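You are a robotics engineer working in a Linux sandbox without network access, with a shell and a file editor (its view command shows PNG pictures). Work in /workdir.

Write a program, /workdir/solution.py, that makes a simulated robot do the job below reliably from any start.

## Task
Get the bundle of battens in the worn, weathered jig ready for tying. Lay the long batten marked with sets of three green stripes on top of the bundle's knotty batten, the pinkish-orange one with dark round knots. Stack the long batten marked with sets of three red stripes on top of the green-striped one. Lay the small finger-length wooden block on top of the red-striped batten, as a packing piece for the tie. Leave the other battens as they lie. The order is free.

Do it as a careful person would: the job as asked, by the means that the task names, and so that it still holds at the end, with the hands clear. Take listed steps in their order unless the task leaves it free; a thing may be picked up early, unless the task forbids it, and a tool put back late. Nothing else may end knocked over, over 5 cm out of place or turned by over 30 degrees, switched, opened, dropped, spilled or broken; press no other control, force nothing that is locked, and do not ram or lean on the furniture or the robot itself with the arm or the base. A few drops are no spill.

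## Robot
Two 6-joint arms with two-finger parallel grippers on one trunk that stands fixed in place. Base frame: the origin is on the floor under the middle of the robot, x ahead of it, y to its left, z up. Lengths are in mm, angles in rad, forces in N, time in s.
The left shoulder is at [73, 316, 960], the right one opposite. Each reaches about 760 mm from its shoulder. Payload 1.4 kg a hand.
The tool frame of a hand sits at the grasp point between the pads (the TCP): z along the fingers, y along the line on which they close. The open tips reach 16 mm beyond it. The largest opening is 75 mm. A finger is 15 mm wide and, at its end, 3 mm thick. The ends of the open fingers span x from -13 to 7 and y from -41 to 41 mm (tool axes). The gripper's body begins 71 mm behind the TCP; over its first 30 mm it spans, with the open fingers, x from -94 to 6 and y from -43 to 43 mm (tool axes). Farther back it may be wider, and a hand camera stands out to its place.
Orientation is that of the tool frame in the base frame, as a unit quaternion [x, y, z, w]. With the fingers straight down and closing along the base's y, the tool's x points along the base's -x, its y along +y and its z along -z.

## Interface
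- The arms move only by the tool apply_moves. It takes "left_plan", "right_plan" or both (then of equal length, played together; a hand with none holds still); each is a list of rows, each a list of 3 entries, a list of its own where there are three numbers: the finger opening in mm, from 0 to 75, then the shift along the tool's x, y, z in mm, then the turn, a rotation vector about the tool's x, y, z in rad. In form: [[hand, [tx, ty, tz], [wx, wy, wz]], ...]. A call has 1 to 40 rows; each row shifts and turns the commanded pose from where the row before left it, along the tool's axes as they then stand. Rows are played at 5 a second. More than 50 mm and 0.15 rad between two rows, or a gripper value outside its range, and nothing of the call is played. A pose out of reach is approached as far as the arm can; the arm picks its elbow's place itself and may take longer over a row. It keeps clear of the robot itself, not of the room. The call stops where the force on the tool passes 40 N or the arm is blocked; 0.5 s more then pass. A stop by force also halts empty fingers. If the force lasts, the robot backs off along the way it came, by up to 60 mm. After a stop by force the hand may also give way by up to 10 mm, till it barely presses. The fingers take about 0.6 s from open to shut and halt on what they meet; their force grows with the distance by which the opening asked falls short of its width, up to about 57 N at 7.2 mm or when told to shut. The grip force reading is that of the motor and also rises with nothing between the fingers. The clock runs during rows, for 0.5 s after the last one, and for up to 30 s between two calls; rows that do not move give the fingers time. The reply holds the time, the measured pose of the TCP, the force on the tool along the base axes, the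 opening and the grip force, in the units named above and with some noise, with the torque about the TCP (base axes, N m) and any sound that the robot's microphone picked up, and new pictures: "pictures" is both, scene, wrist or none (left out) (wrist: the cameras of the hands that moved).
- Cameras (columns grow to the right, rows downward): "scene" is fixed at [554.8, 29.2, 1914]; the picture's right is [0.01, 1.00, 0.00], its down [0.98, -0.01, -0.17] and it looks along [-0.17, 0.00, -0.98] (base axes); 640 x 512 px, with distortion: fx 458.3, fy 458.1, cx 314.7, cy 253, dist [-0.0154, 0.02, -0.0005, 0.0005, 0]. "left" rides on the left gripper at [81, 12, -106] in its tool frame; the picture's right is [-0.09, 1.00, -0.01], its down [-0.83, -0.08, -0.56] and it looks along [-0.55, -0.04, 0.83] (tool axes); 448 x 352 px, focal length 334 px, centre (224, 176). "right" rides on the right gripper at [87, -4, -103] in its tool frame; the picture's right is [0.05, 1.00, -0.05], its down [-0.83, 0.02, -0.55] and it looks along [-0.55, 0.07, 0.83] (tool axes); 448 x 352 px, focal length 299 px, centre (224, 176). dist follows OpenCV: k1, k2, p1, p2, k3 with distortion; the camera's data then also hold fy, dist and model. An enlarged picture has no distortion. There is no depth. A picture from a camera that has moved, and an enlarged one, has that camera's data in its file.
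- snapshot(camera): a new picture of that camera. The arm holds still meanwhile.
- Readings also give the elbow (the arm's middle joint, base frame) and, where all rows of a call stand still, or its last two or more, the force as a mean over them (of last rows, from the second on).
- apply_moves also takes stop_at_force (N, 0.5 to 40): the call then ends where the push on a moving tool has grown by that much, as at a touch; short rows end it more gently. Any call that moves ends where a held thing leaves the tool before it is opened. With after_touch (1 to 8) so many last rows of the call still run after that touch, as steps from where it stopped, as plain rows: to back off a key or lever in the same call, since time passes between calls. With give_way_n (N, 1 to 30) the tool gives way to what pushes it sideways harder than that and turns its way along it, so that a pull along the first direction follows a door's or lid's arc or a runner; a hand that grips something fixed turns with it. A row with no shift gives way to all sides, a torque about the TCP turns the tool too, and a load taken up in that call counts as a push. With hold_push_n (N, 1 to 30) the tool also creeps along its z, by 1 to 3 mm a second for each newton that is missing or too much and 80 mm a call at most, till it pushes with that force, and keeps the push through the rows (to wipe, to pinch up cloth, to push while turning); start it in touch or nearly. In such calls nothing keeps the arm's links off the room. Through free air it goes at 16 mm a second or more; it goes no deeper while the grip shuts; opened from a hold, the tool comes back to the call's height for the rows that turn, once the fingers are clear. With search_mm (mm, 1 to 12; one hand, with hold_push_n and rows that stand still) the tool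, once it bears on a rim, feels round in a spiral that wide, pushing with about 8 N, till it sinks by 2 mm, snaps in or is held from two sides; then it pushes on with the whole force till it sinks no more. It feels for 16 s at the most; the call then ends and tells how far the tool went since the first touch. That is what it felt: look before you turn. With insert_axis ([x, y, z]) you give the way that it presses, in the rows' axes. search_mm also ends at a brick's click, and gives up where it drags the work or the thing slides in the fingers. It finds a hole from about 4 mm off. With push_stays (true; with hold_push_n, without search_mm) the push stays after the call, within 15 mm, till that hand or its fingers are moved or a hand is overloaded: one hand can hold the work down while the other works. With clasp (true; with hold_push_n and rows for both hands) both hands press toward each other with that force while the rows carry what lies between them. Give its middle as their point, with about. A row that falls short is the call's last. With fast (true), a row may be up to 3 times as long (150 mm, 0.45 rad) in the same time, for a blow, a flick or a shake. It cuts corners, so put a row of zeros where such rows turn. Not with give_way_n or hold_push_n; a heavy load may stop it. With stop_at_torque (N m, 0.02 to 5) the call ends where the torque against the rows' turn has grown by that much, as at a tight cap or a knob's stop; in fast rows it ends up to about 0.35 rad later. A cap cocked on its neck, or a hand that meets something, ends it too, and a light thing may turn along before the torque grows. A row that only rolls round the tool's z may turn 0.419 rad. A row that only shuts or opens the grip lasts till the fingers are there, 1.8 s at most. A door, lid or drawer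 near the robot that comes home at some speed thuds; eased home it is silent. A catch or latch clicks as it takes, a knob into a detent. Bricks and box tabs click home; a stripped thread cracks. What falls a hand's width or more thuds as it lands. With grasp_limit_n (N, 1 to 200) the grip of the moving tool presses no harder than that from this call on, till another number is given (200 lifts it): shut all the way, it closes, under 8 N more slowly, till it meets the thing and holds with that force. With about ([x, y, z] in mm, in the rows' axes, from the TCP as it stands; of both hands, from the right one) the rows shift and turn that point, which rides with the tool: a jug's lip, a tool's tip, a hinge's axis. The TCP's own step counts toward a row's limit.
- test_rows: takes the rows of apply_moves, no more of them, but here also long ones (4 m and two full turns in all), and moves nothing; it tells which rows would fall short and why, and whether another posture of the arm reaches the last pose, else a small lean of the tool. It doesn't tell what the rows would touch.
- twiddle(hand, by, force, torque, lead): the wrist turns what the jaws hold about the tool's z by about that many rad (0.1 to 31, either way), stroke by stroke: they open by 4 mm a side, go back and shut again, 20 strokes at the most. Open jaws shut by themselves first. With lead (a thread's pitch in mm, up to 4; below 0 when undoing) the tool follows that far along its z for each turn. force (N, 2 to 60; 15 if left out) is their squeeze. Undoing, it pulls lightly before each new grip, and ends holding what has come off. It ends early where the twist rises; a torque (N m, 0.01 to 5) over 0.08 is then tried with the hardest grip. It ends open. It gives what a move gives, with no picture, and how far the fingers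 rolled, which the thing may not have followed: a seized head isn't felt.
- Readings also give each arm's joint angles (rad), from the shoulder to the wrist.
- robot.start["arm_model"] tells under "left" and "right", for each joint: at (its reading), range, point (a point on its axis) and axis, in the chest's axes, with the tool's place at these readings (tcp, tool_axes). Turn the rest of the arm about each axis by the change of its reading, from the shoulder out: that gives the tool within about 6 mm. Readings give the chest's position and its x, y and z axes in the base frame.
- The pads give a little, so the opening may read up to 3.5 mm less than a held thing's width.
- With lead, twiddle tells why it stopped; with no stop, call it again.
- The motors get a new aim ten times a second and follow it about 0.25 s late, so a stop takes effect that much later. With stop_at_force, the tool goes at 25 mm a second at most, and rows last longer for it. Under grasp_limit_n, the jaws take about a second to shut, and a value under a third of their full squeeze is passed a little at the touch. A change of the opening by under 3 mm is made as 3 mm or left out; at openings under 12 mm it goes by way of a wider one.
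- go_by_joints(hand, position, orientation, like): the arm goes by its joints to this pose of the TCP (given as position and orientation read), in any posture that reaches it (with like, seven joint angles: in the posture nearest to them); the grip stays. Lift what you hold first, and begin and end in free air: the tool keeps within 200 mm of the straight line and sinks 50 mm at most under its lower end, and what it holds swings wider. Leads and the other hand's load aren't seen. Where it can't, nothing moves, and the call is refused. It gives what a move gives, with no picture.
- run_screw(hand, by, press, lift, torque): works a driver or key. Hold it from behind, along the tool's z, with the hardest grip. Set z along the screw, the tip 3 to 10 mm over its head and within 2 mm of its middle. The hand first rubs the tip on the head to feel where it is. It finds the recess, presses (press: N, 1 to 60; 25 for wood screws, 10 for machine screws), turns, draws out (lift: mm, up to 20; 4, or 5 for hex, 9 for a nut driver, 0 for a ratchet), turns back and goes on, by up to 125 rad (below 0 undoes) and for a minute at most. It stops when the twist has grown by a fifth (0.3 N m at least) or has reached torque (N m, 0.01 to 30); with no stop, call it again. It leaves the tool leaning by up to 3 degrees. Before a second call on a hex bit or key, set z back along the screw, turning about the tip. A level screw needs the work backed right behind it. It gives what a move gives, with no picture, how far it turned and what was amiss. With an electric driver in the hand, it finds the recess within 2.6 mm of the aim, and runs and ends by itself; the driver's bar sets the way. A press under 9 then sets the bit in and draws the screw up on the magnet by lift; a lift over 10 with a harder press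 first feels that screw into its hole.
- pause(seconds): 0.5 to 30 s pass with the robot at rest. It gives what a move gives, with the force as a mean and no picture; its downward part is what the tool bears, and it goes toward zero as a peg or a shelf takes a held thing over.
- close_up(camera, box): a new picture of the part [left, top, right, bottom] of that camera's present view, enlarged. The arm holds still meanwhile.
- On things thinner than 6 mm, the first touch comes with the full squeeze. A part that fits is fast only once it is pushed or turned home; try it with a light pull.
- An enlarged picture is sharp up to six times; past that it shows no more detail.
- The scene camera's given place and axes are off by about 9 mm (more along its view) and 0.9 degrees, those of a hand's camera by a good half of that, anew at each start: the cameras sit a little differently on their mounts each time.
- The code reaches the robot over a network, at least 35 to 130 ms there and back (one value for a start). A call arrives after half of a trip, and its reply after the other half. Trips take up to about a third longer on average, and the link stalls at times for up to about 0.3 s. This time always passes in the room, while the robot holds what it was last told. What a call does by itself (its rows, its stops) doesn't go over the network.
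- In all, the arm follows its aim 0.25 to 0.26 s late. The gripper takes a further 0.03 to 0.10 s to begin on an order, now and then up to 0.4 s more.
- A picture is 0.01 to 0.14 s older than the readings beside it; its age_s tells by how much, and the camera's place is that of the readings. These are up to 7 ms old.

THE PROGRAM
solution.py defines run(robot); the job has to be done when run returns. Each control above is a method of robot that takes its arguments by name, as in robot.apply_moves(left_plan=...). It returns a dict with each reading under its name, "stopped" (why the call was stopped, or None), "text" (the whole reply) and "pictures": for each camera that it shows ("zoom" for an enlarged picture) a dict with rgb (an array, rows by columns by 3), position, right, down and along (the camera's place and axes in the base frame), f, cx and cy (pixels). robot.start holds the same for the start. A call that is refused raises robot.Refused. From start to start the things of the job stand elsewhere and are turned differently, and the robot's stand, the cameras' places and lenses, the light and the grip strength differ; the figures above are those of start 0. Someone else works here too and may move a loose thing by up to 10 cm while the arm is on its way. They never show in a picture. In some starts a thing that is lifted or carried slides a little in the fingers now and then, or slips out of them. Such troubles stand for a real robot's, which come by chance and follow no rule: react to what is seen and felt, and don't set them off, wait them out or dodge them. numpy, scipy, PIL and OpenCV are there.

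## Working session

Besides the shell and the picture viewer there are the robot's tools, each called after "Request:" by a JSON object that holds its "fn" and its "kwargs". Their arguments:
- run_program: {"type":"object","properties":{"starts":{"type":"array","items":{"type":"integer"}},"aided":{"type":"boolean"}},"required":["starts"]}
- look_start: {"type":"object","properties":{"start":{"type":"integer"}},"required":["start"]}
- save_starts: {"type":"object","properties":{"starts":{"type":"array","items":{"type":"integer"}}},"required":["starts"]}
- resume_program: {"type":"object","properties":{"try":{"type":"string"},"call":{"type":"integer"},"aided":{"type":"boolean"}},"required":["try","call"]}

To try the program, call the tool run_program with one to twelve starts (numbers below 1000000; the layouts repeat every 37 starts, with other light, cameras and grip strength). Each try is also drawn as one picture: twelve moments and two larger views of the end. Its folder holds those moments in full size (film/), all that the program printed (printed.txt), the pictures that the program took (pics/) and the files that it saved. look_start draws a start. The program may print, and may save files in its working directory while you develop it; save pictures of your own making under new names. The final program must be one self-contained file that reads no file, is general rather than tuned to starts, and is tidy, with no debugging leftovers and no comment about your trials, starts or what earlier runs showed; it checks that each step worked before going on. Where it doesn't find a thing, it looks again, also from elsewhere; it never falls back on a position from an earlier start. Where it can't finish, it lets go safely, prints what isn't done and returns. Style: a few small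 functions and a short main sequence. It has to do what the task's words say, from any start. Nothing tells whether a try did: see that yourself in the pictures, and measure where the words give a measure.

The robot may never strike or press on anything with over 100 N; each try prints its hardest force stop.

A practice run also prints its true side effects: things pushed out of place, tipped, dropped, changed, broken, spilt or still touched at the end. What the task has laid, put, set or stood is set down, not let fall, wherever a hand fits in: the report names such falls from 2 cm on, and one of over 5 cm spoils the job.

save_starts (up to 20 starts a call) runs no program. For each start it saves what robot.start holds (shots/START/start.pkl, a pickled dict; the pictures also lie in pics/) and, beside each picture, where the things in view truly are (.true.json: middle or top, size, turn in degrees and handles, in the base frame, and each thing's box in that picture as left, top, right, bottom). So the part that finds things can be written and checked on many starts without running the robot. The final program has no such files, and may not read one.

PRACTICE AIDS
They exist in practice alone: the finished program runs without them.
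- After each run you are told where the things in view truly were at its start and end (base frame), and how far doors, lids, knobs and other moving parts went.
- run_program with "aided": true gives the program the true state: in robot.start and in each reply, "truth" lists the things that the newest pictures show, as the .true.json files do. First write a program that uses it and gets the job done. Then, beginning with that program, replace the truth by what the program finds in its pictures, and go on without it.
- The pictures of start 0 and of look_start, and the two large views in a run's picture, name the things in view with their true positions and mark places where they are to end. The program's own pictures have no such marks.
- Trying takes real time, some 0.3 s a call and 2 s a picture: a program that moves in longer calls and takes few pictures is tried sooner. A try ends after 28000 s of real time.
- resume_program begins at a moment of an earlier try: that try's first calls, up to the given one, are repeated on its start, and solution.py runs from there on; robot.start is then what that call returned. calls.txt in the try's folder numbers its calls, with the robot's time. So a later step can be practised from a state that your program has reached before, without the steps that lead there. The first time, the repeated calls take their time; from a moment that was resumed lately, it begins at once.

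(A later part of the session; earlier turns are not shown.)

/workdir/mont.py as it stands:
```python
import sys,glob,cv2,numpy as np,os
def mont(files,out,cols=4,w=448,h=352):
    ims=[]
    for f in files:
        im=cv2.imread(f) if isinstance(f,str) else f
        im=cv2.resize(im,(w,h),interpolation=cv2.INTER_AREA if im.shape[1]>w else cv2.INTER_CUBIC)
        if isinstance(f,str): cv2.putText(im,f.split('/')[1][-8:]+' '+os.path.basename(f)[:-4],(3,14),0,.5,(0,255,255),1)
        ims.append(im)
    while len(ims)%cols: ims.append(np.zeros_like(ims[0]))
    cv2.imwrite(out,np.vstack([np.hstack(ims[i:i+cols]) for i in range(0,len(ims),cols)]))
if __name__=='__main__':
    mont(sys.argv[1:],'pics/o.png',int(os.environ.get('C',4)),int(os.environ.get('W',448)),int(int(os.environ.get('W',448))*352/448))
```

```bash
cd /workdir && cat src/e_block.py src/f_main.py src/z_dev.py; cat build.sh lg.sh sub.py t2.py tb7.py
```

```text
# ---------------------------------------------------------------- block

class Jig:
    """The bundle as the right hand measures it. Local axes: along, across and up from the bench under its end."""

    BOXES = np.array([[[-900, -17, 60], [-1, 83, 104]], [[-900, -17, 104], [-10, 17, 148]]])  # bundle, new layers

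    def __init__(self, hand, knotty):
        self.along, self.across = axes_of(knotty)
        self.axes = np.array([self.along, self.across, UP])
        self.origin = knotty[1] + SET_TO_END * self.along - self.BOXES[0, 1, 2] * UP
        turn = tool_frame(-self.across, 0, PITCH)
        self.aloft = within_reach(hand, self.at([110, 35, 180]), turn) - 15 * AHEAD, turn  # room to turn either way

    def at(self, local):
        return self.origin + local @ self.axes

    def local(self, points):
        return (points - self.origin) @ self.axes.T

    def clearance(self, points):
        local = self.local(points)
        return min(np.linalg.norm(local - local.clip(low, high), axis=-1).min() for low, high in self.BOXES)

    def hides(self, points, eye):
        """Whether the bundle is in the way from the eye to each of the points, or nearly."""
        eye, rays = self.local(eye), (points - eye) @ self.axes.T
        crossings = np.sort((self.BOXES + [[-5], [5]] - eye) / (rays[..., None, None, :] + 1e-9), axis=-2)
        return (crossings[..., 0, :].max(-1) < crossings[..., 1, :].min(-1)).any(-1)


def find_block(view, jig):
    """Middle on the bench, direction and length of the sharpest wood-coloured patch that may be (part of) the block."""
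    us, vs = np.arange(-240, 560.0), np.arange(-170, 340.0)
    grid = np.stack(np.broadcast_arrays(us, vs[:, None], 0), -1)
    faces = []
    for level in (0, THICK):  # the block fills its footprint on the level of both its bottom and its top
        colours = np.logaddexp(top_view(view, jig.origin + level * UP, jig.along, us, vs), 3.5)
        wood = colours[..., 0] - colours[..., 2]
        faces.append(np.where(jig.hides(jig.at(grid) + level * UP, view["position"]), np.median(wood), wood))
    wood = cv2.GaussianBlur(np.minimum(*faces), (0, 0), 2)
    slope = np.hypot(*np.gradient(wood))
    best, found = 4.0, None
    for level in np.arange(0.1, wood.max(), 0.04):
        for outline in cv2.findContours(np.uint8(wood > level), cv2.RETR_EXTERNAL, cv2.CHAIN_APPROX_NONE)[0]:
            (column, row), size, angle = cv2.minAreaRect(outline)
            score = np.percentile(slope[outline[:, 0, 1], outline[:, 0, 0]], 25) * 2 * sum(size)
            if score > best and 18 < min(size) < WIDTH + 12 and max(size) < BLOCK_LENGTH + 14 and vs[0] + row > -68:
                direction = turned(jig.along, angle + 90 * (size[1] > size[0]))
                best, found = score, (jig.at([us[0] + column, vs[0] + row, 0]), direction, max(size))
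    return found


@functools.lru_cache
def gripper_points(opening):
    """Points all round the fingers, the body and the camera, in tool axes from the fingertips."""
    points = [(x, y, -back) for x, back in ((40, 135), (70, 130), (87, 119), (104, 108)) for y in (-23, 0, 23)]
    for back in np.arange(0, 200, 5.8):
        side = opening / 2 + np.interp(back, [0, 20, 66], [3, 5, 22]) if back < 86 else 43
        rear, front = np.interp(back, [0, 50, 70], [-5, -55, -94]), 105 if back > 110 else 6
        points += itertools.product(np.linspace(rear, 6, 10), (-side, side), [-back])
        points += itertools.product((rear, front), np.linspace(-0.55, 0.55, 5) * side, [-back])
    return np.array(points)


def within_reach(hand, point, turn):
    """The point, drawn toward the robot until the hand gets there; None if it never does."""
    points = (point - nearer * AHEAD for nearer in range(0, 240, 10))
    return next((point for point in points if hand.command_for(point + 3 * AHEAD, turn)), None)


def choose_way(hand, jig, options, room, cargo=np.zeros((1, 3))):
    """Of options (cost, opening, turn, path), the best that is within reach and has this much room beside the bundle.

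    Gives its opening, turn and way, or None. The way leads along the bundle, in along the fingers, and on by the path.
    """
    ranked = []
    for cost, opening, turn, path in options:
        shape = np.r_[turn.apply(gripper_points(opening)), cargo]
        clearance = jig.clearance(path[0] + shape)
        if clearance > room and jig.local(path)[:, 2].min() + shape[:, 2].min() > -4:
            ranked.append((cost + max(16 - clearance, 0) / 3, opening, turn, path, shape))
    for _, opening, turn, path, shape in sorted(ranked, key=lambda option: option[0]):
        back = path[0] - 45 * turn.apply(UP)
        if not all(hand.command_for(stop + 3 * AHEAD, turn) for stop in (path[0], back)):
            continue
        for run_in in range(0, 200, 25):
            way = [within_reach(hand, stop, turn) for stop in (back + run_in * jig.along, back, *path)]
            if any(stop is None for stop in way):
                break
            tips, tilts = between(jig.aloft, (way[0], turn), 12)
            swing = np.array([tip + tilt.apply(shape) for tip, tilt in zip(tips, tilts * turn.inv())])
            slide = np.linspace(way[:-1], way[1:], 8)[..., None, :] + shape
            if jig.clearance(swing) > 20 and jig.clearance(slide) > room:
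                print(f'way{opening}', (jig.axes @ (way[-1] - path[0])).round()[:2], round(_, 1), round(jig.clearance(path[0] + shape)), run_in, jig.local(path[0]).round(), 'hlp', (Rotation.from_matrix(jig.axes) * turn * Rotation.from_euler('x', np.pi)).as_euler('ZXY', degrees=True).round() * [1, 1, -1], 'low', jig.local(swing)[..., 2].min().round())  # DBG
                return opening, turn, way
    return None


def follow(hand, turn, way, **how):
    for point in way:
        move({hand: (point, turn)}, **how)


def withdraw(hand, jig, way=()):
    """Take the hand back this way, or else up, to its place over the free bench."""
    if way:
        follow(hand, hand.goal[1], way[-2::-1])
    else:
        rise(hand, jig.aloft[0][2])
    move({hand: jig.aloft})


def plan_look(hand, jig, near):
    """The way to see a spot from close above, or from beyond the bundle's end if it is by or under that; or None."""
    u, v, _ = jig.local(near)
    tucked = u < 70 and v < 160
    options = []
    for skew, lean, pitch in itertools.product((0, -20, 45), (0, 10, 20), (-20, -32, -45)):
        turn = tool_frame(turned(jig.along if tucked else -jig.across, skew), lean, pitch)
        point = jig.at([72, v, 40]) if tucked else near + THICK * UP + turn.apply([25, 0, -70])
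        options.append(((abs(skew) + lean - pitch) / 5, 75, turn, [point]))
    return choose_way(hand, jig, options, 8)


def inspect_block(hand, jig, near):
    """The block as seen from close to this spot, or None."""
    move({hand: jig.aloft})
    for _ in range(3):
        look = plan_look(hand, jig, near)
        if look is None:
            break
        opening, turn, way = look
        follow(hand, turn, way, opening=opening)
        found = find_block(hand.view(), jig)
        print('block', *(found and (jig.local(found[0])[:2], np.degrees(np.arctan2(*(jig.axes @ found[1])[1::-1])).round(), round(found[2])) or ()))  # DBG
        withdraw(hand, jig, way)
        if found is None or np.linalg.norm(found[0] - near) < 30 and found[2] > 45:
            return found
        near = found[0]
    return None


def block_guesses(hand, jig, near):
    """Where to look for the block: where it should be, wherever it seems to show from afar, then under the bundle."""
    if near is not None:
        yield near
    park([hand])
    sightings = (find_block(view, jig) for view in search_views(hand, jig.at([150, 90, 0]), 300))
    yield from (found[0] for found in sightings if found)
    yield from jig.at([[-40, 0, 0], [-40, 70, 0]])


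def plan_grasp(hand, jig, middle, direction):
    """The way to grip the block across its middle, or None."""
    options = []
    for sense, skew, lean, pitch in itertools.product((1, -1), (0, -15, 15), (0, -10, 10), (-40, -28, -15, 0, 15)):
        turn = tool_frame(turned(sense * direction, skew), lean, pitch)
        cost = abs(skew) / 20 + abs(lean) / 10 + abs(pitch - PITCH) / 25
        options.append((cost, BLOCK_OPENING, turn, [middle + (THICK - GRIP_DEPTH) * UP]))
    outline = itertools.product(np.linspace(-0.5, 0.5, 8) * BLOCK_LENGTH, (-WIDTH / 2, WIDTH / 2), (0, GRIP_DEPTH))
    return choose_way(hand, jig, options, 9, np.array(list(outline)) @ [direction, np.cross(UP, direction), UP])


def drags(jig, middle, direction, length):
    """Options that bring the shut fingertips over the block's top and from there to the free bench."""
    for heading, lean, pitch in itertools.product(range(-210, 31, 15), range(-72, 73, 12), range(-45, 46, 15)):
        turn = tool_frame(turned(jig.along, heading), lean, pitch)
        for offset in (20 - length / 2, 0, length / 2 - 20):
            u, v, _ = jig.local(middle + offset * direction)
            path = jig.at([[u, v, THICK + 10], [max(u, 30), v, THICK + 10], [130, 30, THICK + 10]])
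            yield (lean / 45) ** 2 + (pitch / 60) ** 2 + abs(offset) / 20, 0, turn, path


def draw_out(hand, jig, block):
    """Drag the block to the free bench under the fingertips; gives where it should then lie."""
    opening, turn, way = first_found([choose_way(hand, jig, drags(jig, *block), 3)], "a way to the block")
    follow(hand, turn, way[:2], opening=opening, speed=25)
    settle([hand], 2)
    follow(hand, turn, way[2:3], speed=6)
    settle([hand], 2, rounds=2)
    hand.view()  # DBG
    hand.load = -DRAG_FORCE
    follow(hand, turn, np.array(way[2:]) - 10 * UP, speed=8)
    hand.view()  # DBG
    hand.relax()
    withdraw(hand, jig)
    return block[0] + way[-1] - way[2]


def close_on(hand, point, turn):
    """Slide the open fingers down beside the block and grip it."""
    for back, speed in ((30, 25), (0, 8)):
        move({hand: (point - back * turn.apply(UP), turn)}, opening=BLOCK_OPENING, speed=speed)
        settle([hand], 2)
    hand.view()  # DBG
    grip([hand])
    hand.relax()
    print('gap', hand.gap)  # DBG


def take_block(hand, jig, turn, way):
    """Go to the block, look that it is still there, grip it and lift it."""
    move({hand: jig.aloft}, opening=75)
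    follow(hand, turn, way[:2])
    found = find_block(hand.view(), jig)
    error = (found[0] - way[2]) * [1, 1, 0] if found else np.inf
    print('relook', error, found and found[2])  # DBG
    if np.linalg.norm(error) > 20:
        raise Failed("the block is no longer where it was")
    close_on(hand, way[2] + error, turn)
    withdraw(hand, jig, way)


def carry_block(hand, point, heading, pitch):
    """Set the held block down along a batten: the fingertips at this point, the hand pitched as it took it."""
    for height, speed, tolerance in ((20, 25, 2), (7, 4, 0.9)):
        check_hold([hand])
        reach([hand], [point + height * UP], heading, pitch, speed=speed)
        settle([hand], tolerance)
    check_hold([hand])
    hand.view()  # DBG
    set_down([hand])
    reach([hand], [hand.tip - 40 * hand.turn.apply(UP)], heading, pitch, speed=10)


def find_seat(hand, near, heading):
    """The middle of the red stripes near this point, as seen from above; None if they are covered."""
    for height in (50, 80):
        hover([hand], [near], heading, height)
        found = read_stripes(hand.view(), "red", near, heading)
        if found:
            print('seat', hand.side, found[0] - near)  # DBG
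            return found[0]
    return None


def lay_block(hands, jig, red):
    """Draw the block out until it can be gripped, and lay it on the nearest red stripes until it covers them."""
    hand, seat, along, near = hands[1], red[1], axes_of(red)[0], None
    park(hands)
    for _ in range(2 * ATTEMPTS):
        seat = find_seat(hand, seat, along)
        if seat is None:
            return
        block = first_found((inspect_block(hand, jig, guess) for guess in block_guesses(hand, jig, near)), "the block")
        grasp = plan_grasp(hand, jig, *block[:2])
        near = None if grasp else draw_out(hand, jig, block)
        if grasp:
            _, turn, way = grasp
            take_block(hand, jig, turn, way)
            carry_block(hand, seat + (THICK - GRIP_DEPTH) * UP, along, tilts_of(turn)[1])
    raise Failed("the block does not lie on the red-striped batten")


@contextlib.contextmanager
def past_post(hand, line):
    """Take the left hand round the jig's tall post to the right end of a line, and back afterwards. Gives its pitch."""
    along, across = axes_of(line)
    pitch = np.interp(line[1] @ LEFT, [-150, -40], [-35, -17])  # the farther it reaches over, the flatter it lies
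    detour = line + np.outer([120, -40], along) + 60 * across
    stops = np.array([line[0], *detour, line[1]]) + 45 * UP
    route = [{hand: (stop, frame_for([hand], [stop], -along, pitch))} for stop in stops]
    for goal in route:
        move(goal, opening=0)
    try:
        yield pitch
    finally:
        move(route.pop(), speed=10)
        for goal in reversed(route):
            move(goal, opening=0, speed=25)


def sight_handover(hands, red):
    """Where the left hand finds the stripes that the right hand will lay the block on; None if it cannot get there."""
    park(hands)
    with contextlib.suppress(Failed), past_post(hands[0], red):
        return find_seat(hands[0], red[1], -axes_of(red)[0])
    return None


def centre_block(hands, red, handover):
    """With the left hand, move the block on to the stripes in the middle of the red batten."""
    hand, heading = hands[0], -axes_of(red)[0]
    park(hands)
    seat = find_seat(hand, red[0], heading)
    if seat is None:
        return
    with past_post(hand, np.array([seat, handover])) as pitch:
        point = handover + THICK / 2 * UP
        close_on(hand, point, frame_for([hand], [point], heading, pitch))
        height = (hand.tip - handover) @ UP
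    carry_block(hand, seat + height * UP, heading, pitch)
    if find_seat(hand, seat, heading) is not None:
        raise Failed("the block does not cover the stripes")


# ---------------------------------------------------------------- job

def persist(step, hands, *details):
    """Do a step; after a mishap begin it anew. Every step first lets go safely and parks the hands."""
    for _ in range(ATTEMPTS):
        try:
            return step(hands, *details)
        except Failed as mishap:
            print(f"{step.__name__}: {mishap}")
    raise Failed(f"{step.__name__} was given up")


def run(robot):
    hands = Hand(robot, "left"), Hand(robot, "right")
    undone = ["green-striped batten on the knotty one", "red-striped batten on the green one",
              "block on the red-striped batten", "block moved along to that batten's middle"]
    try:
        knotty = persist(survey, hands)
        green = persist(lay_batten, hands, "green", knotty)
        undone.pop(0)
        red = persist(lay_batten, hands, "red", green)
        undone.pop(0)
        handover = persist(sight_handover, hands, red)
        persist(lay_block, hands, Jig(hands[1], knotty), red)
        undone.pop(0)
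        persist(centre_block, hands, red, first_found([handover], "a place to hand the block over"))
    except Failed:
        print("Not done:", "; ".join(undone))
    with contextlib.suppress(Failed):
        persist(park, hands)
# ---- development harness
import pickle, traceback
np.set_printoptions(precision=1, suppress=True, linewidth=200)
_run = run; _move = move; _view = Hand.view; VIEWS = []; _scene = scene_view
_shoot = Hand.shoot
def _v(self):
    v = _shoot(self); VIEWS.append(dict(self.view(v), side=self.side, tip=self.tip, turn=self.turn.as_quat(), gap=self.gap)); print('view', len(VIEWS) - 1, self.side); return v
Hand.shoot = _v
def scene_view(*a):
    v = _scene(*a); VIEWS.append(dict(v, side='scene')); print('view', len(VIEWS) - 1, 'scene'); return v
def move(goals, **k):
    import sys
    f = sys._getframe(1); names = []
    while f and f.f_code.co_name != 'run': names.append(f.f_code.co_name); f = f.f_back
    try: _move(goals, **k)
    finally:
        print('  mv', '<'.join(names[:3]), *[f"| {h.side[0]} {goals[h][0].round()} e{h.tip - goals[h][0]} r{np.degrees((h.turn * goals[h][1].inv()).as_rotvec())} t{h.trim[:3].round()} ln{np.degrees(np.arcsin(goals[h][1].as_matrix()[2, 1])):.0f} g{h.gap}" for h in goals])
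def run(robot):
    import io, contextlib
    out = io.StringIO()
    try:
        with contextlib.redirect_stdout(out): _run(robot)
    except Exception: out.write(traceback.format_exc()); print('EXC', traceback.format_exc()[-100:])
    open('log.txt', 'w').write(out.getvalue()); pickle.dump(VIEWS, open('views.pkl', 'wb'))

BLOCK_ONLY = True
if BLOCK_ONLY:
    def _run(robot):
        hands = Hand(robot, "left"), Hand(robot, "right"); hand = hands[1]
        jig = Jig(hand, persist(survey, hands)); park(hands); near = None
        for _ in range(3):
            block = first_found((inspect_block(hand, jig, guess) for guess in block_guesses(hand, jig, near)), "the block")
            if plan_grasp(hand, jig, *block[:2]): break
            near = draw_out(hand, jig, block)
#!/bin/bash
cd /workdir
if [ "$1" = final ]; then cat src/[a-y]_*.py | grep -v '# DBG' > solution.py; else cat src/*.py > solution.py; fi
python -c "import solution" && wc -l solution.py
#!/bin/bash
# lg.sh RUN [starts]: short log
r=$1; shift
ds="$@"; [ -z "$ds" ] && ds=$(ls -d runs/${r}_start* | sed 's/.*start//' | sort -n)
for s in $ds; do echo "== $s: $(sed 's/  mv .*//' runs/${r}_start$s/log.txt | grep -vE "^(${X:-cal|twist|knot}| |$)" | awk '/^view/{v=$2;next}{printf "%s:%s; ", v, substr($0,1,170)}' | tr -s ' ' | sed 's/error //g; s/ False//g')" | cut -c1-${N:-700}; done
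def sub(f,a,b):
    f='/workdir/src/'+f; s=open(f).read(); assert s.count(a)==1,(f,a,s.count(a)); open(f,'w').write(s.replace(a,b))
def setdef(f,name,text):
    "replace top-level def name by text (may hold several defs, or be empty)"
    import re
    f='/workdir/src/'+f; s=open(f).read(); a=s.index(f'def {name}(');  b=s.index('\n\n\n',a)+3
    open(f,'w').write(s[:a]+(text.strip('\n')+'\n\n\n' if text else '')+s[b:])
import pickle,sys,cv2
from mont import mont
ims=[]
for a in sys.argv[1:]:
    r,ks=a.split(':'); V=pickle.load(open(f'runs/{r.replace("_","_start")}/views.pkl','rb'))
    for k in ks.split(','):
        im=V[int(k)]['rgb'][...,::-1].copy(); cv2.putText(im,f'{r}:{k}',(3,14),0,.5,(0,255,255),1); ims.append(im)
mont(ims,'pics/o.png',min(4,len(ims)))
import pickle,numpy as np,solution as S,time,sys
from t_lean import thing,hands
from multiprocessing import Pool
import io,contextlib
class Stop(Exception): pass
def stop(*a,**k): raise Stop
S.follow=stop
def one(a):
    s,d=a
    b,bu=thing(s,'short'); k,ku=thing(s,'knot'); h=hands(s)[1]
    top=k+11*S.UP
    jig=S.Jig(h,np.array([top-13*ku,top+512*ku])); l=jig.local(b)+[*d,0]; t=time.time(); o=io.StringIO(); m=jig.at(l*[1,1,0])
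    with contextlib.redirect_stdout(o):
        try: S.draw_out(h,jig,(m,bu,80))
        except Stop: pass
        except S.Failed: print('FAIL')
    return f"{s} {d} {o.getvalue().strip()} {time.time()-t:.0f}s"
if __name__=='__main__':
    A=[(int(s),d) for s in sys.argv[1:] for d in ((0,0),(-6,-8),(-3,8))]
    print('\n'.join(' '.join(x.split()) for x in Pool(2).map(one,A,1) if x))
```

```bash
cd /workdir && X='cal|knot|gaps|twist|error' N=2000 ./lg.sh 039 42; grep -n "" runs/039_start42/log.txt | sed -n '/view 34/,/view 37/p' | cut -c1-220; python t2.py 039_42:34,35,36,37; ls runs/039_start42 runs/039_start42/film
```

```text
== 42: 33:way75 [0. 0.] 4.0 18 0 [72. 53. 40.] hlp [ -0. -0. -20.] low 80.0; 34:block [-28. 72.] 113.0 82; 34:way0 [150. -22.] 5.5 12 25 [-20. 52. 32.] hlp [-75. -72. -45.] low 19.0; 36:way75 [0. 0.] 4.0 72 0 [122. 2. 79.] hlp [-90. -0. -20.] low 119.0; 37:block [-18.8 70.4] 113.0 83; 37:way75 [0. 0.] 4.0 18 0 [72. 70. 40.] hlp [ -0. -0. -20.] low 80.0; 38:block [-22.8 72.1] 113.0 82; 38:way0 [145. -23.] 4.5 15 0 [-15. 53. 32.] hlp [-75. -72. -45.] low 19.0; 40:way75 [0. 0.] 4.0 72 0 [122. 2. 79.] hlp [-90. -0. -20.] low 119.0; 41:block [-10.3 71.8] 114.0 81; 41:way75 [0. 0.] 4.0 18 0 [72. 72. 40.] hlp [ -0. -0. -20.] low 80.0; 42:block [-14.4 74. ] 113.0 82; 42:way0 [136. -74.] 3.0 16 0 [-6. 54. 32.] hlp [-90. -60. -15.] low 50.0; 
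75:view 34 right
76:block [-28.  72.] 113.0 82
77:  mv follow<withdraw<inspect_block | r [ 524. -367.  849.] e[-2.5  1.4 -3.1] r[-0.2  0.6 -0. ] t[0. 0. 0.] ln0 g75.1
78:  mv follow<withdraw<inspect_block | r [ 524. -367.  849.] e[-2.3  1.4 -2.9] r[-0.1  0.5  0. ] t[0. 0. 0.] ln0 g75.1
79:  mv withdraw<inspect_block<<genexpr> | r [ 492. -390.  946.] e[-0.9  2.1 -6.9] r[0.2 0.8 0.4] t[0. 0. 0.] ln0 g75.1
80:way0 [150. -22.] 5.5 12 25 [-20.  52.  32.] hlp [-75. -72. -45.] low 19.0
81:  mv follow<draw_out<_run | r [ 501. -322.  808.] e[1.8 1.  3.6] r[-0.9 -0.5  0.3] t[0. 0. 0.] ln72 g0.0
82:  mv follow<draw_out<_run | r [ 502. -297.  808.] e[-3.2  0.3 -5.4] r[0.7 0.7 0.2] t[0. 0. 0.] ln72 g0.0
83:  mv shift<settle<draw_out | r [ 502. -297.  808.] e[-2.8  0.3 -2.1] r[ 0.3  0.6 -0. ] t[ 2. -0.  4.] ln72 g0.0
84:  mv follow<draw_out<_run | r [ 525. -260.  798.] e[ 2.  -1.   9.8] r[-0.6 -1.   0.2] t[ 2. -0.  4.] ln72 g0.0
85:  mv shift<settle<draw_out | r [ 525. -260.  798.] e[ 2.  -0.7  4. ] r[-0.1 -0.7 -0.1] t[ 1.  0. -3.] ln72 g0.0
86:  mv shift<settle<draw_out | r [ 525. -260.  798.] e[-0.6 -0.2  0.6] r[-0.1  0.2  0. ] t[-1.  1. -6.] ln72 g0.0
87:view 35 right
88:  mv follow<draw_out<_run | r [ 525. -260.  788.] e[-1.2 -0.4  0.8] r[-0.1  0.5  0. ] t[-1.  1. -6.] ln72 g0.0
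89:  mv follow<draw_out<_run | r [ 524. -310.  788.] e[ 0.7  3.2 -1.3] r[-0.3  0.1 -0.1] t[-1.  1. -6.] ln72 g0.0
90:  mv follow<draw_out<_run | r [ 502. -410.  788.] e[1.4 9.  1.8] r[-0.   0.8  0.7] t[-1.  1. -6.] ln72 g0.0
91:view 36 right
92:  mv rise<withdraw<draw_out | r [ 489. -431.  794.] e[1.5 0.3 6.3] r[ 0.3 -0.7 -0.2] t[0. 0. 0.] ln72 g0.0
93:  mv rise<withdraw<draw_out | r [ 489. -431.  804.] e[ 0.3  1.4 -1.4] r[ 0.7 -0.  -0.2] t[0. 0. 0.] ln72 g0.0
94:  mv withdraw<draw_out<_run | r [ 492. -390.  946.] e[-1.3 -0.2 -2.3] r[0.1 0.5 0.1] t[0. 0. 0.] ln0 g0.0
95:  mv inspect_block<<genexpr><first_found | r [ 492. -390.  946.] e[-1.  -0.  -2.5] r[0.1 0.5 0.1] t[0. 0. 0.] ln0 g0.0
96:way75 [0. 0.] 4.0 72 0 [122.   2.  79.] hlp [-90.  -0. -20.] low 119.0
97:  mv follow<inspect_block<<genexpr> | r [ 458. -402.  888.] e[ 0.1 -0.3 -3.3] r[-0.3  0.8 -0.1] t[0. 0. 0.] ln0 g75.1
98:  mv follow<inspect_block<<genexpr> | r [ 458. -402.  888.] e[ 0.1 -0.3 -3.4] r[-0.3  0.9 -0.1] t[0. 0. 0.] ln0 g75.1
99:  mv follow<inspect_block<<genexpr> | r [ 474. -402.  846.] e[ 0.6 -2.6  5.7] r[-0.5 -0.3  0. ] t[0. 0. 0.] ln0 g75.1
100:view 37 right
runs/039_start42:
calls.txt
film
film.png
log.txt
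pics
printed.txt
solution.py
views.pkl

runs/039_start42/film:
00_0s.png
01_13s.png
02_30s.png
03_42s.png
04_61s.png
05_79s.png
06_96s.png
07_108s.png
08_133s.png
09_149s.png
10_181s.png
11_199s.png
```

View /workdir/pics/o.png

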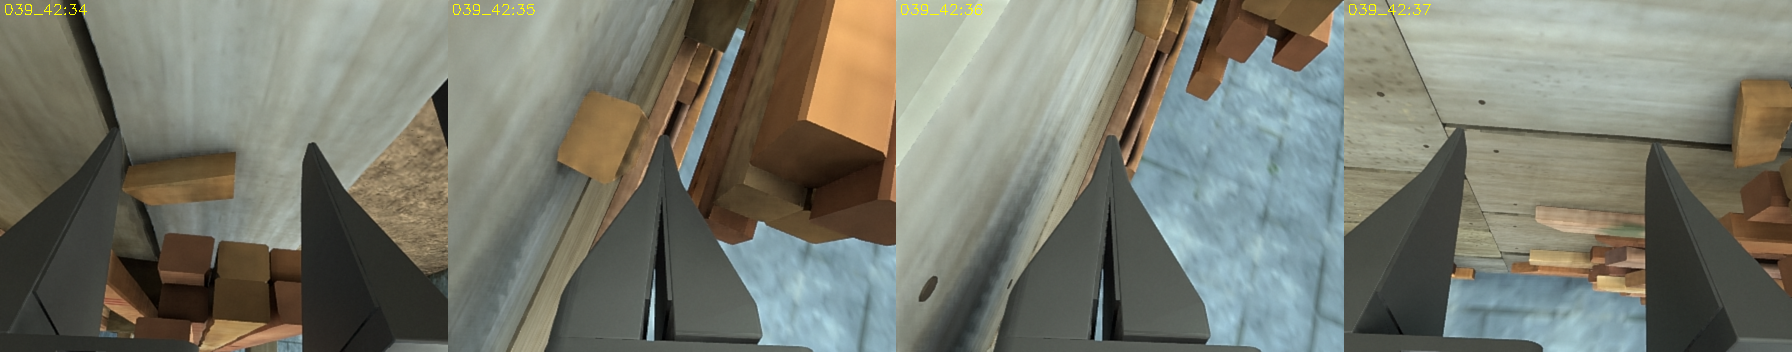

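```bash
cd /workdir && grep -n "" runs/039_start42/log.txt | sed -n '/view 42/,$p' | cut -c1-220; python t2.py 039_42:39,40,43,44; cat runs/039_start42/printed.txt | head
```

```text
142:view 42 right
143:block [-14.4  74. ] 113.0 82
144:  mv follow<withdraw<inspect_block | r [ 544. -367.  849.] e[-2.5  0.4  0.2] r[-0.2  0.4  0.1] t[0. 0. 0.] ln0 g75.1
145:  mv follow<withdraw<inspect_block | r [ 544. -367.  849.] e[-2.5  0.4  0.2] r[-0.2  0.3  0. ] t[0. 0. 0.] ln0 g75.1
146:  mv withdraw<inspect_block<<genexpr> | r [ 492. -390.  946.] e[ 2.1  0.9 -4.5] r[0.2 0.6 0.5] t[0. 0. 0.] ln0 g75.1
147:way0 [136. -74.] 3.0 16 0 [-6. 54. 32.] hlp [-90. -60. -15.] low 50.0
148:  mv follow<draw_out<_run | r [ 515. -311.  820.] e[-0.7  0.7  3.8] r[-0.5 -0.2  0.3] t[0. 0. 0.] ln60 g0.0
149:  mv follow<draw_out<_run | r [ 515. -311.  820.] e[-0.7  0.7  3.9] r[-0.5 -0.2  0.3] t[0. 0. 0.] ln60 g0.0
150:  mv shift<settle<draw_out | r [ 515. -311.  820.] e[0.3 0.1 0.7] r[-0.3  0.3  0. ] t[ 1. -0. -3.] ln60 g0.0
151:  mv follow<draw_out<_run | r [ 526. -274.  798.] e[ 2.  -4.3 -0.3] r[-0.5  0.  -0.4] t[ 1. -0. -3.] ln60 g0.0
152:  mv shift<settle<draw_out | r [ 526. -274.  798.] e[ 0.5 -1.1 -1.6] r[ 0.   0.1 -0.1] t[-1.  3. -3.] ln60 g0.0
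153:view 43 right
154:  mv follow<draw_out<_run | r [ 526. -274.  788.] e[-0.1 -0.3  3.2] r[ 0.  -0.1  0.2] t[-1.  3. -3.] ln60 g0.0
155:  mv follow<draw_out<_run | r [ 526. -310.  788.] e[-2.1  7.5  3.5] r[1.2 0.5 0.5] t[-1.  3. -3.] ln60 g0.0
156:  mv follow<draw_out<_run | r [ 452. -410.  788.] e[ -1.   -0.2 -11.4] r[-1.4 -0.4  1.1] t[-1.  3. -3.] ln60 g0.0
157:view 44 right
158:  mv rise<withdraw<draw_out | r [ 450. -416.  792.] e[-1.7  0.2 -0.3] r[-0.3  0.7  0.4] t[0. 0. 0.] ln60 g0.0
159:  mv withdraw<draw_out<_run | r [ 492. -390.  946.] e[-0.5 -0.9 -7.3] r[0.2 1.  0.5] t[0. 0. 0.] ln0 g0.0
```

View /workdir/pics/o.png

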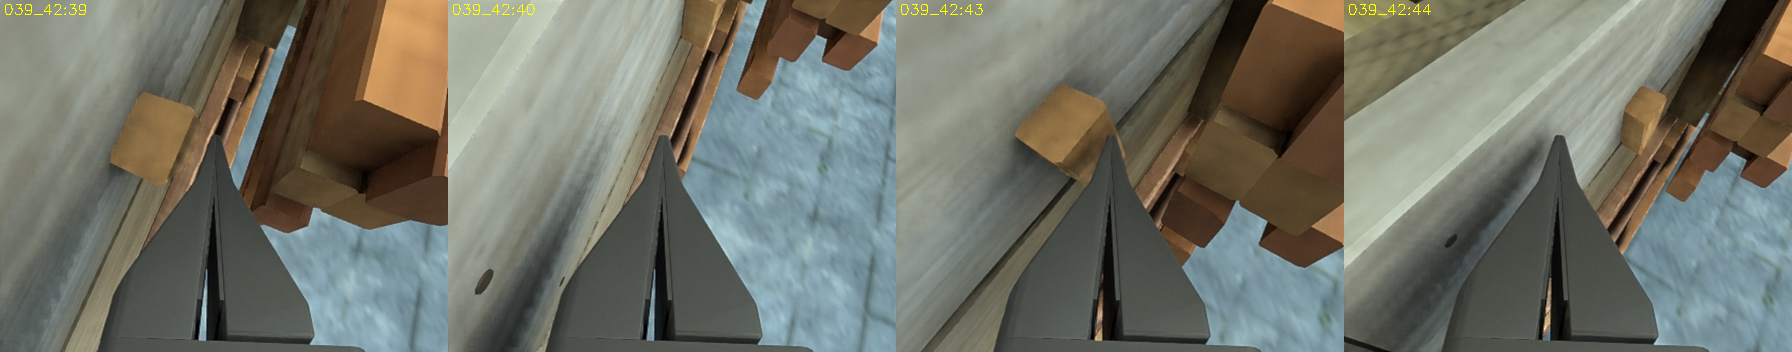

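```bash
cd /workdir && sed -n '/^def plan_grasp/,/^def close_on/p' src_038/e_block.py; echo ------; sed -n '/^def plan_grasp/,/^def take_block/p' src_033/e_block.py; X='cal|knot|gaps|twist|way75 \[ ?-?0\.|error' N=900 ./lg.sh 038; ls runs | sed 's/_start/ /' | awk '{a[$1]=a[$1]" "$2} END{for(k in a) print k":"a[k]}' | sort | tail -16
```

```text
def plan_grasp(hand, jig, middle, direction):
    """The way to grip the block across its middle, or None."""
    options = []
    for sense, skew, lean, pitch in itertools.product((1, -1), (0, -15, 15), (0, -10, 10), (-40, -28, -15, 0, 15)):
        turn = tool_frame(turned(sense * direction, skew), lean, pitch)
        cost = abs(skew) / 20 + abs(lean) / 10 + abs(pitch - PITCH) / 25
        options.append((cost, BLOCK_OPENING, turn, [middle + (THICK - GRIP_DEPTH) * UP]))
    outline = itertools.product(np.linspace(-0.5, 0.5, 8) * BLOCK_LENGTH, (-WIDTH / 2, WIDTH / 2), (0, GRIP_DEPTH))
    return choose_way(hand, jig, options, 9, np.array(list(outline)) @ [direction, np.cross(UP, direction), UP])


def pinches(jig, middle, direction, length):
    """Options that take the block by an end, both fingers past its corners by a bite, and pull it to the free bench."""
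    u, v, _ = jig.local(middle)
    pull = np.array([[0, 0, 0], [max(30 - u, 0), 0, 7], [110 - u, 30 - v, 7]]) @ jig.axes
    for end, skew, lean, pitch in itertools.product((1, -1), range(-36, 37, 6), (-10, 0, 10), (26, 32, 38, 42)):
        inward = turned(-end * direction, skew)
        corner = middle + end * length / 2 * direction + abs(skew) / 4 * inward - skew / 3 * np.cross(UP, inward)
        turn = tool_frame(inward, lean, pitch)
        for bite in range(11, 33, 3):
            cost = ((32 - bite) / 8) ** 2 + (skew / 28) ** 2 + (lean / 12) ** 2
            yield cost, 75, turn, corner + bite * inward + (8 + abs(lean) / 5) * UP + pull


def rakes(jig, middle, direction, length, slant):
    """Options that put the shut fingers behind the block and sweep it along the bundle, or slant to the robot."""
    stroke = turned(jig.along, -slant)
    path = np.outer(np.linspace(0, 50 if slant else 100, 3), stroke)
    axes, size = np.c_[direction, np.cross(UP, direction), UP], np.array([length / 2 + 3, WIDTH / 2 + 3, THICK])
    cosine, sine, _ = stroke @ axes + 1e-6
    for heading, lean, pitch in itertools.product(range(-210, 16, 15), range(-60, 61, 12), range(-45, 46, 15)):
        turn = tool_frame(turned(jig.along, heading), lean, pitch)
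        shape = turn.apply(gripper_points(0))
        for offset in np.linspace(-0.44, 0.44, 9) * length:
            behind = min((size[0] + 8 + offset * np.sign(cosine)) / abs(cosine), (size[1] + 8) / abs(sine))
            start = offset * direction - behind * stroke + 12 * UP
            if not (np.abs((start + shape) @ axes) < size).all(1).any():
                cost = 2 + slant / 45 + 4 * cosine ** 6 + (offset * sine / 12) ** 2 + (lean / 45) ** 2 + (pitch / 60) ** 2
                yield cost, 0, turn, middle + start + path


def draw_out(hand, jig, block):
    """Pull or rake the block toward the free bench; gives where it should then lie."""
    slants = (0, 60, 80) if jig.local(block[0])[1] > 30 else (0,)
    options = itertools.chain(pinches(jig, *block), *(rakes(jig, *block, slant) for slant in slants))
    opening, turn, way = first_found([choose_way(hand, jig, options, 0)], "a way to the block")
    follow(hand, turn, way[:2], opening=opening, speed=25)
    follow(hand, turn, way[2:3], speed=6)
    settle([hand], 2, rounds=1)  # the hand may be touching the bundle, which it must not push
    shift([hand], opening=0)
    print('pinched', hand.gap)  # DBG
    hand.view()  # DBG
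    if not opening or hand.gap > WIDTH - 2:
        follow(hand, turn, way[3:], speed=10)
    drawn = (hand.goal[0] - way[2]) * [1, 1, 0]
    if opening:
        set_down([hand])
    withdraw(hand, jig, () if opening else way)
    return block[0] + drawn


def close_on(hand, point, turn):
------
def plan_grasp(hand, jig, middle, direction):
    """The way to grip the block across its middle, or None."""
    options = []
    for sense, skew, lean, pitch in itertools.product((1, -1), (0, -15, 15), (0, -10, 10), (-40, -28, -15, 0, 15)):
        turn = tool_frame(turned(sense * direction, skew), lean, pitch)
        cost = abs(skew) / 20 + abs(lean) / 10 + abs(pitch - PITCH) / 25
        options.append((cost, 58, turn, [middle + (THICK - GRIP_DEPTH) * UP]))
    outline = itertools.product(np.linspace(-0.5, 0.5, 8) * BLOCK_LENGTH, (-WIDTH / 2, WIDTH / 2), (0, GRIP_DEPTH))
    return choose_way(hand, jig, options, 9, np.array(list(outline)) @ [direction, np.cross(UP, direction), UP])


def pinches(jig, middle, direction, length):
    """Options that take the block by an end, both fingers past its corners by a bite, and pull it to the free bench."""
    u, v, _ = jig.local(middle)
    pull = np.array([[0, 0, 0], [max(30 - u, 0), 0, 7], [110 - u, 30 - v, 7]]) @ jig.axes
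    for end, skew, lean, pitch in itertools.product((1, -1), range(-36, 37, 6), (-10, 0, 10), (26, 32, 38, 42)):
        inward = turned(-end * direction, skew)
        corner = middle + end * length / 2 * direction + abs(skew) / 4 * inward - skew / 3 * np.cross(UP, inward)
        turn = tool_frame(inward, lean, pitch)
        for bite in range(11, 33, 3):
            cost = ((32 - bite) / 8) ** 2 + (skew / 28) ** 2 + (lean / 12) ** 2
            yield cost, 75, turn, corner + bite * inward + (8 + abs(lean) / 5) * UP + pull


def rakes(jig, middle, direction, length, slant):
    """Options that put the shut fingers behind the block and sweep it along the bundle, or slant to the robot."""
    stroke = turned(jig.along, -slant)
    path = np.outer(np.linspace(0, 50 if slant else 100, 3), stroke)
    axes, size = np.c_[direction, np.cross(UP, direction), UP], np.array([length / 2 + 3, WIDTH / 2 + 3, THICK])
    cosine, sine, _ = stroke @ axes + 1e-6
    for heading, lean, pitch in itertools.product(range(-210, 16, 15), range(-60, 61, 12), range(-45, 46, 15)):
        turn = tool_frame(turned(jig.along, heading), lean, pitch)
        shape = turn.apply(gripper_points(0))
        for offset in np.linspace(-0.44, 0.44, 9) * length:
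            behind = min((size[0] + 8 + offset * np.sign(cosine)) / abs(cosine), (size[1] + 8) / abs(sine))
            start = offset * direction - behind * stroke + 12 * UP
            if not (np.abs((start + shape) @ axes) < size).all(1).any():
                cost = 2 + slant / 45 + 4 * cosine ** 6 + (offset * sine / 12) ** 2 + (lean / 45) ** 2 + (pitch / 60) ** 2
                yield cost, 0, turn, middle + start + path


def draw_out(hand, jig, block):
    """Pull or rake the block toward the free bench; gives where it should then lie."""
    slants = (0, 60, 80) if jig.local(block[0])[1] > 30 else (0,)
    options = itertools.chain(pinches(jig, *block), *(rakes(jig, *block, slant) for slant in slants))
    opening, turn, way = first_found([choose_way(hand, jig, options, 0)], "a way to the block")
    follow(hand, turn, way[:2], opening=opening, speed=25)
    follow(hand, turn, way[2:3], speed=6)
    settle([hand], 2, rounds=1)  # the hand may be touching the bundle, which it must not push
    shift([hand], opening=0)
    print('pinched', hand.gap)  # DBG
    hand.view()  # DBG
    if not opening or hand.gap > WIDTH - 2:
        follow(hand, turn, way[3:], speed=10)
    drawn = (hand.goal[0] - way[2]) * [1, 1, 0]
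    if opening:
        set_down([hand])
    withdraw(hand, jig, () if opening else way)
    return block[0] + drawn


def free_block(hand, jig):
    """Find the block, draw it out for as long as it cannot be gripped, and give the way to grip it."""
    block = locate_block(hand, jig)
    for _ in range(ATTEMPTS):
        grasp = plan_grasp(hand, jig, *block[:2])
        if grasp:
            return grasp
        block = inspect_block(hand, jig, draw_out(hand, jig, block)) or locate_block(hand, jig)
    raise Failed("the block does not come free")


def take_block(hand, jig, opening, turn, way):
== 42: 51:seat left [-2.4 5.7 13.8]; 52:seat right [-0.9 2.4 -0.6]; 54:block [-27.6 77. ] 112.0 79; 54:way0 [ 9. -49.] 9.6 14 25 [-30. 131. 12.] hlp [-90. -48. -15.] low 38.0; 54:pinched 0.0; 56:seat right [0.5 0.1 0.1]; 57:block [-35.5 53.5] 124.0 80; 58:block [-36. 53.] 124.0 80; 58:way0 [ 9. -49.] 10.2 10 25 [-42. 110. 12.] hlp [-105. -60. 0.] low 32.0; 58:pinched 0.0; 60:seat right [0. 0. 0.1]; 61:block [-47.7 32.3] 141.0 78; 62:block [-49.2 32. ] 142.0 79; 62:way0 [100. 0.] 9.1 9 125 [-73. 16. 12.] hlp [165. -60. 15.] low 26.0; 62:pinched 0.0; 64:seat right [-0. -0.2 0.3]; 65:block [-42.2 41.1] 153.0 80; 66:block [-43.5 41. ] 153.0 80; 66:way75 [153. -11.] 6.8 2 50 [-36. 32. 8.] hlp [177. 0. 42.] low 31.0; 66:pinched 31.4; 68:seat right [-1. 0.2 -0.3]; 69:block [91. 15.6] 173.0 80; 69:way58.0 [0. 0.] 0.0 17 0 [91. 16. 7.] hlp [ -7. 0. -15.] low 49.0; 70:relook [ 1.3 0.5 -0. ] 80.870
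== 55: 50:seat left [15. 2.6 -1.3]; 51:seat right [-0.9 2.3 -1. ]; 53:block [-64.4 -38.9] 137.0 75; 53:way0 [100. -0.] 2.9 17 150 [-104. -39. 12.] hlp [15. 24. -0.] low 52.0; 53:pinched 0.0; 55:seat right [-0.5 -0.1 0.2]; 56:block [-38.7 -8.2] 159.0 73; 57:block [-38.5 -7. ] 162.0 74; 57:way75 [148. 37.] 3.3 7 50 [-32. -8. 8.] hlp [156. 0. 42.] low 31.0; 57:pinched 31.2; 59:seat right [ 0. 0.1 -0.2]; 60:block [97.8 35.1] 153.0 78; 60:way58.0 [0. 0.] 0.5 33 0 [98. 35. 7.] hlp [-27. 0. -28.] low 44.0; 61:relook [-0.5 -5.6 -0. ] 75.62858581542969; 62:gap 31.2; 66:seat left [ 2.3 -7.4 -0.8]; 66:centre_block: a place is out of reach; 67:seat left [ 2.4 -7.6 -1.1]; 67:centre_block: a place is out of reach; 68:seat left [ 1.9 -7.6 -1.2]; 68:centre_block: a place is out of reach; 69:seat left [ 2.4 -7.8 -1.1]; 69:centre_block: a place is out of reach; 70:seat left [ 2.4 -7.7 -1.2]; 70:centre_blo
== 72: 50:seat left [-2.4 -1.2 3.3]; 51:seat right [-1.3 1.7 -0. ]; 53:block [-70.2 -16.7] 135.0 66; 53:way0 [100. -0.] 3.3 20 125 [-103. -22. 12.] hlp [-180. -36. -0.] low 47.0; 53:pinched 0.0; 55:seat right [-0.4 0.6 -0.1]; 56:block [-53.7 5.6] 157.0 78; 57:block [-53.8 6.2] 157.0 78; 57:way0 [100. -0.] 6.3 18 75 [-110. 3. 12.] hlp [ 0. 60. 0.] low 32.0; 57:right hand out of reach, approached as far as the arm can: row 23 (row 23: joint 3 at its end (1 is at the shoulder); short by 9.0 mm and 0.052 rad); 57:lay_block: a move was stopped: it fell short; 57:right hand out of reach, approached as far as the arm can: row 1 (row 1: the arm would meet the robot's body; short by 32.0 mm and 0.0 rad); 57:lay_block: a move was stopped: it fell short; 57:right hand out of reach, approached as far as the arm can: row 1 (row 1: the arm would meet the robot's body; short by 30.0 mm and 0.0 rad); 57
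== 88: 50:seat right [-1.5 2. -0.8]; 52:block [-43.5 51.2] 138.0 79; 53:block [-39.5 51.4] 140.0 77; 53:way0 [ 9. -49.] 8.9 8 25 [-47. 93. 12.] hlp [-105. -60. 15.] low 26.0; 53:pinched 0.0; 55:seat right [-0.5 -0.3 0.1]; 56:block [-51. 19.] 153.0 76; 56:way0 [100. 0.] 7.2 15 100 [-89. 8. 12.] hlp [15. 60. 15.] low 26.0; 56:right hand out of reach, approached as far as the arm can: row 25 (row 25: the arm would meet the robot's body; short by 8.0 mm and 0.035 rad); 56:lay_block: a move was stopped: it fell short; 56:right hand out of reach, approached as far as the arm can: row 1 (row 1: the arm would meet the robot's body; short by 15.0 mm and 0.0 rad); 56:lay_block: a move was stopped: it fell short; 56:right hand out of reach, approached as far as the arm can: row 1 (row 1: the arm would meet the robot's body; short by 32.0 mm and 0.017 rad); 56:lay_block: a move was stopped: it fell 
== 105: 50:seat left [-8.1 -3. 6.9]; 51:seat right [-1.2 1.8 -0. ]; 59:block [-67. 58.] 180.0 30; 60:block [-56.4 77.2] 35.0 72; 60:way0 [ 9. -49.] 11.4 20 25 [-36. 125. 12.] hlp [-90. -60. -15.] low 30.0; 60:pinched 0.0; 62:seat right [-0.5 -0. 0. ]; 63:block [-69.7 57.1] 30.0 57; 64:block [-67.1 58.8] 31.0 51; 64:lay_block: a way to the block was not found; 65:seat right [-1.7 1.9 -0.6]; 73:block [-58.5 53. ] 180.0 37; 74:block [-64.6 59.9] 31.0 45; 75:block [-63.6 60.9] 31.0 43; 76:block [-63.7 60.6] 31.0 42; 77:block [-62.8 60.9] 31.0 42; 78:block [-63.1 60.7] 30.0 43; 78:lay_block: the block was not found; 79:seat right [-1.7 2. -0.3]; 87:block [-60.5 51.5] 180.0 41; 88:block [-64.4 60.1] 31.0 45; 89:block [-62.7 60.7] 31.0 42; 90:block [-62.9 60.6] 31.0 42; 91:block [-63.2 60.5] 31.0 43; 92:block [-63.7 59.9] 30.0 46; 92:lay_block: a way to the block was not found; 93:seat right [-
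== 116: 56:seat left [-7.4 8.4 12.7]; 57:seat right [-2. 2.2 -0.3]; 59:block [-28.3 78.7] 113.0 73; 59:lay_block: a way to the block was not found; 60:seat right [-2. 2.7 -0.9]; 62:block [-28.1 78.3] 113.0 72; 62:lay_block: a way to the block was not found; 63:seat right [-2. 2.3 -0.2]; 65:block [-28.2 78.8] 113.0 72; 65:lay_block: a way to the block was not found; 66:seat right [-1. 2.2 -0.2]; 68:block [-27.4 78.7] 113.0 72; 68:lay_block: a way to the block was not found; 69:seat right [-1.5 2.5 -0.7]; 71:block [-28.2 78.4] 113.0 73; 71:way0 [ 9. -49.] 9.6 13 25 [-30. 129. 12.] hlp [-90. -48. -15.] low 38.0; 71:pinched 0.0; 73:seat right [ 0.5 -0.1 0.4]; 74:block [-34.4 50.5] 125.0 82; 74:way0 [ 9. -49.] 9.6 16 0 [-25. 84. 12.] hlp [-75. -60. -30.] low 27.0; 74:pinched 0.0; 76:seat right [-0.5 0.5 -0.5]; 77:block [-50.3 33.5] 119.0 78; 78:block [-51.4 35.2] 118.0 81; 78:way0 [100. 0.] 9
== 153: 48:seat right [-1.5 1.8 -0.5]; 50:block [-26.1 75. ] 113.0 74; 51:block [-24.1 71. ] 113.0 84; 51:way0 [ 9. -49.] 9.4 18 0 [-26. 128. 12.] hlp [-60. -48. -45.] low 18.0; 51:pinched 0.0; 53:seat right [ 0.5 0.5 -0.6]; 54:block [-31.4 50.6] 123.0 77; 55:block [-31.8 51.2] 122.0 80; 55:way0 [ 9. -49.] 9.6 16 0 [-25. 91. 12.] hlp [-75. -60. -30.] low 27.0; 55:pinched 0.0; 57:seat right [-0.5 -0.1 0.5]; 58:block [-50.4 34.1] 122.0 78; 59:block [-50.7 34.2] 124.0 80; 59:way0 [100. -0.] 9.0 6 100 [-73. 20. 12.] hlp [-15. 60. -30.] low 27.0; 59:pinched 0.0; 61:seat right [ 1. 0. -0.2]; 62:block [-32.2 48.6] 142.0 81; 63:block [-32.2 48.3] 143.0 81; 63:way75 [142. -18.] 5.9 4 50 [-26. 38. 8.] hlp [167. 0. 42.] low 31.0; 63:pinched 31.3; 65:seat right [-1. 0.2 -0.1]; 66:block [95.5 25.1] 169.0 81; 66:way58.0 [0. 0.] 0.0 16 0 [96. 25. 7.] hlp [-11. 0. -15.] low 49.0; 67:relook [ 1. 1.2 -0.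 
018: 14 18 31 35 5
019: 14 18 31 35 5
020: 14
021: 14 18 22 31 34 35 5 6
022: 37 38 40 41 44 45 47 48 49 50 68
025: 70
026: 63
031: 151 40 42 63 68 70
032: 116 42 51 59 71 79
033: 116 42 5 79
034: 52 53 56 57 60 61 76 91
035: 107 56 62 64 65 66 67 69 73
036: 40 67 69
037: 66 67 69
038: 105 116 153 42 55 72 88
039: 42 55 66 72
```

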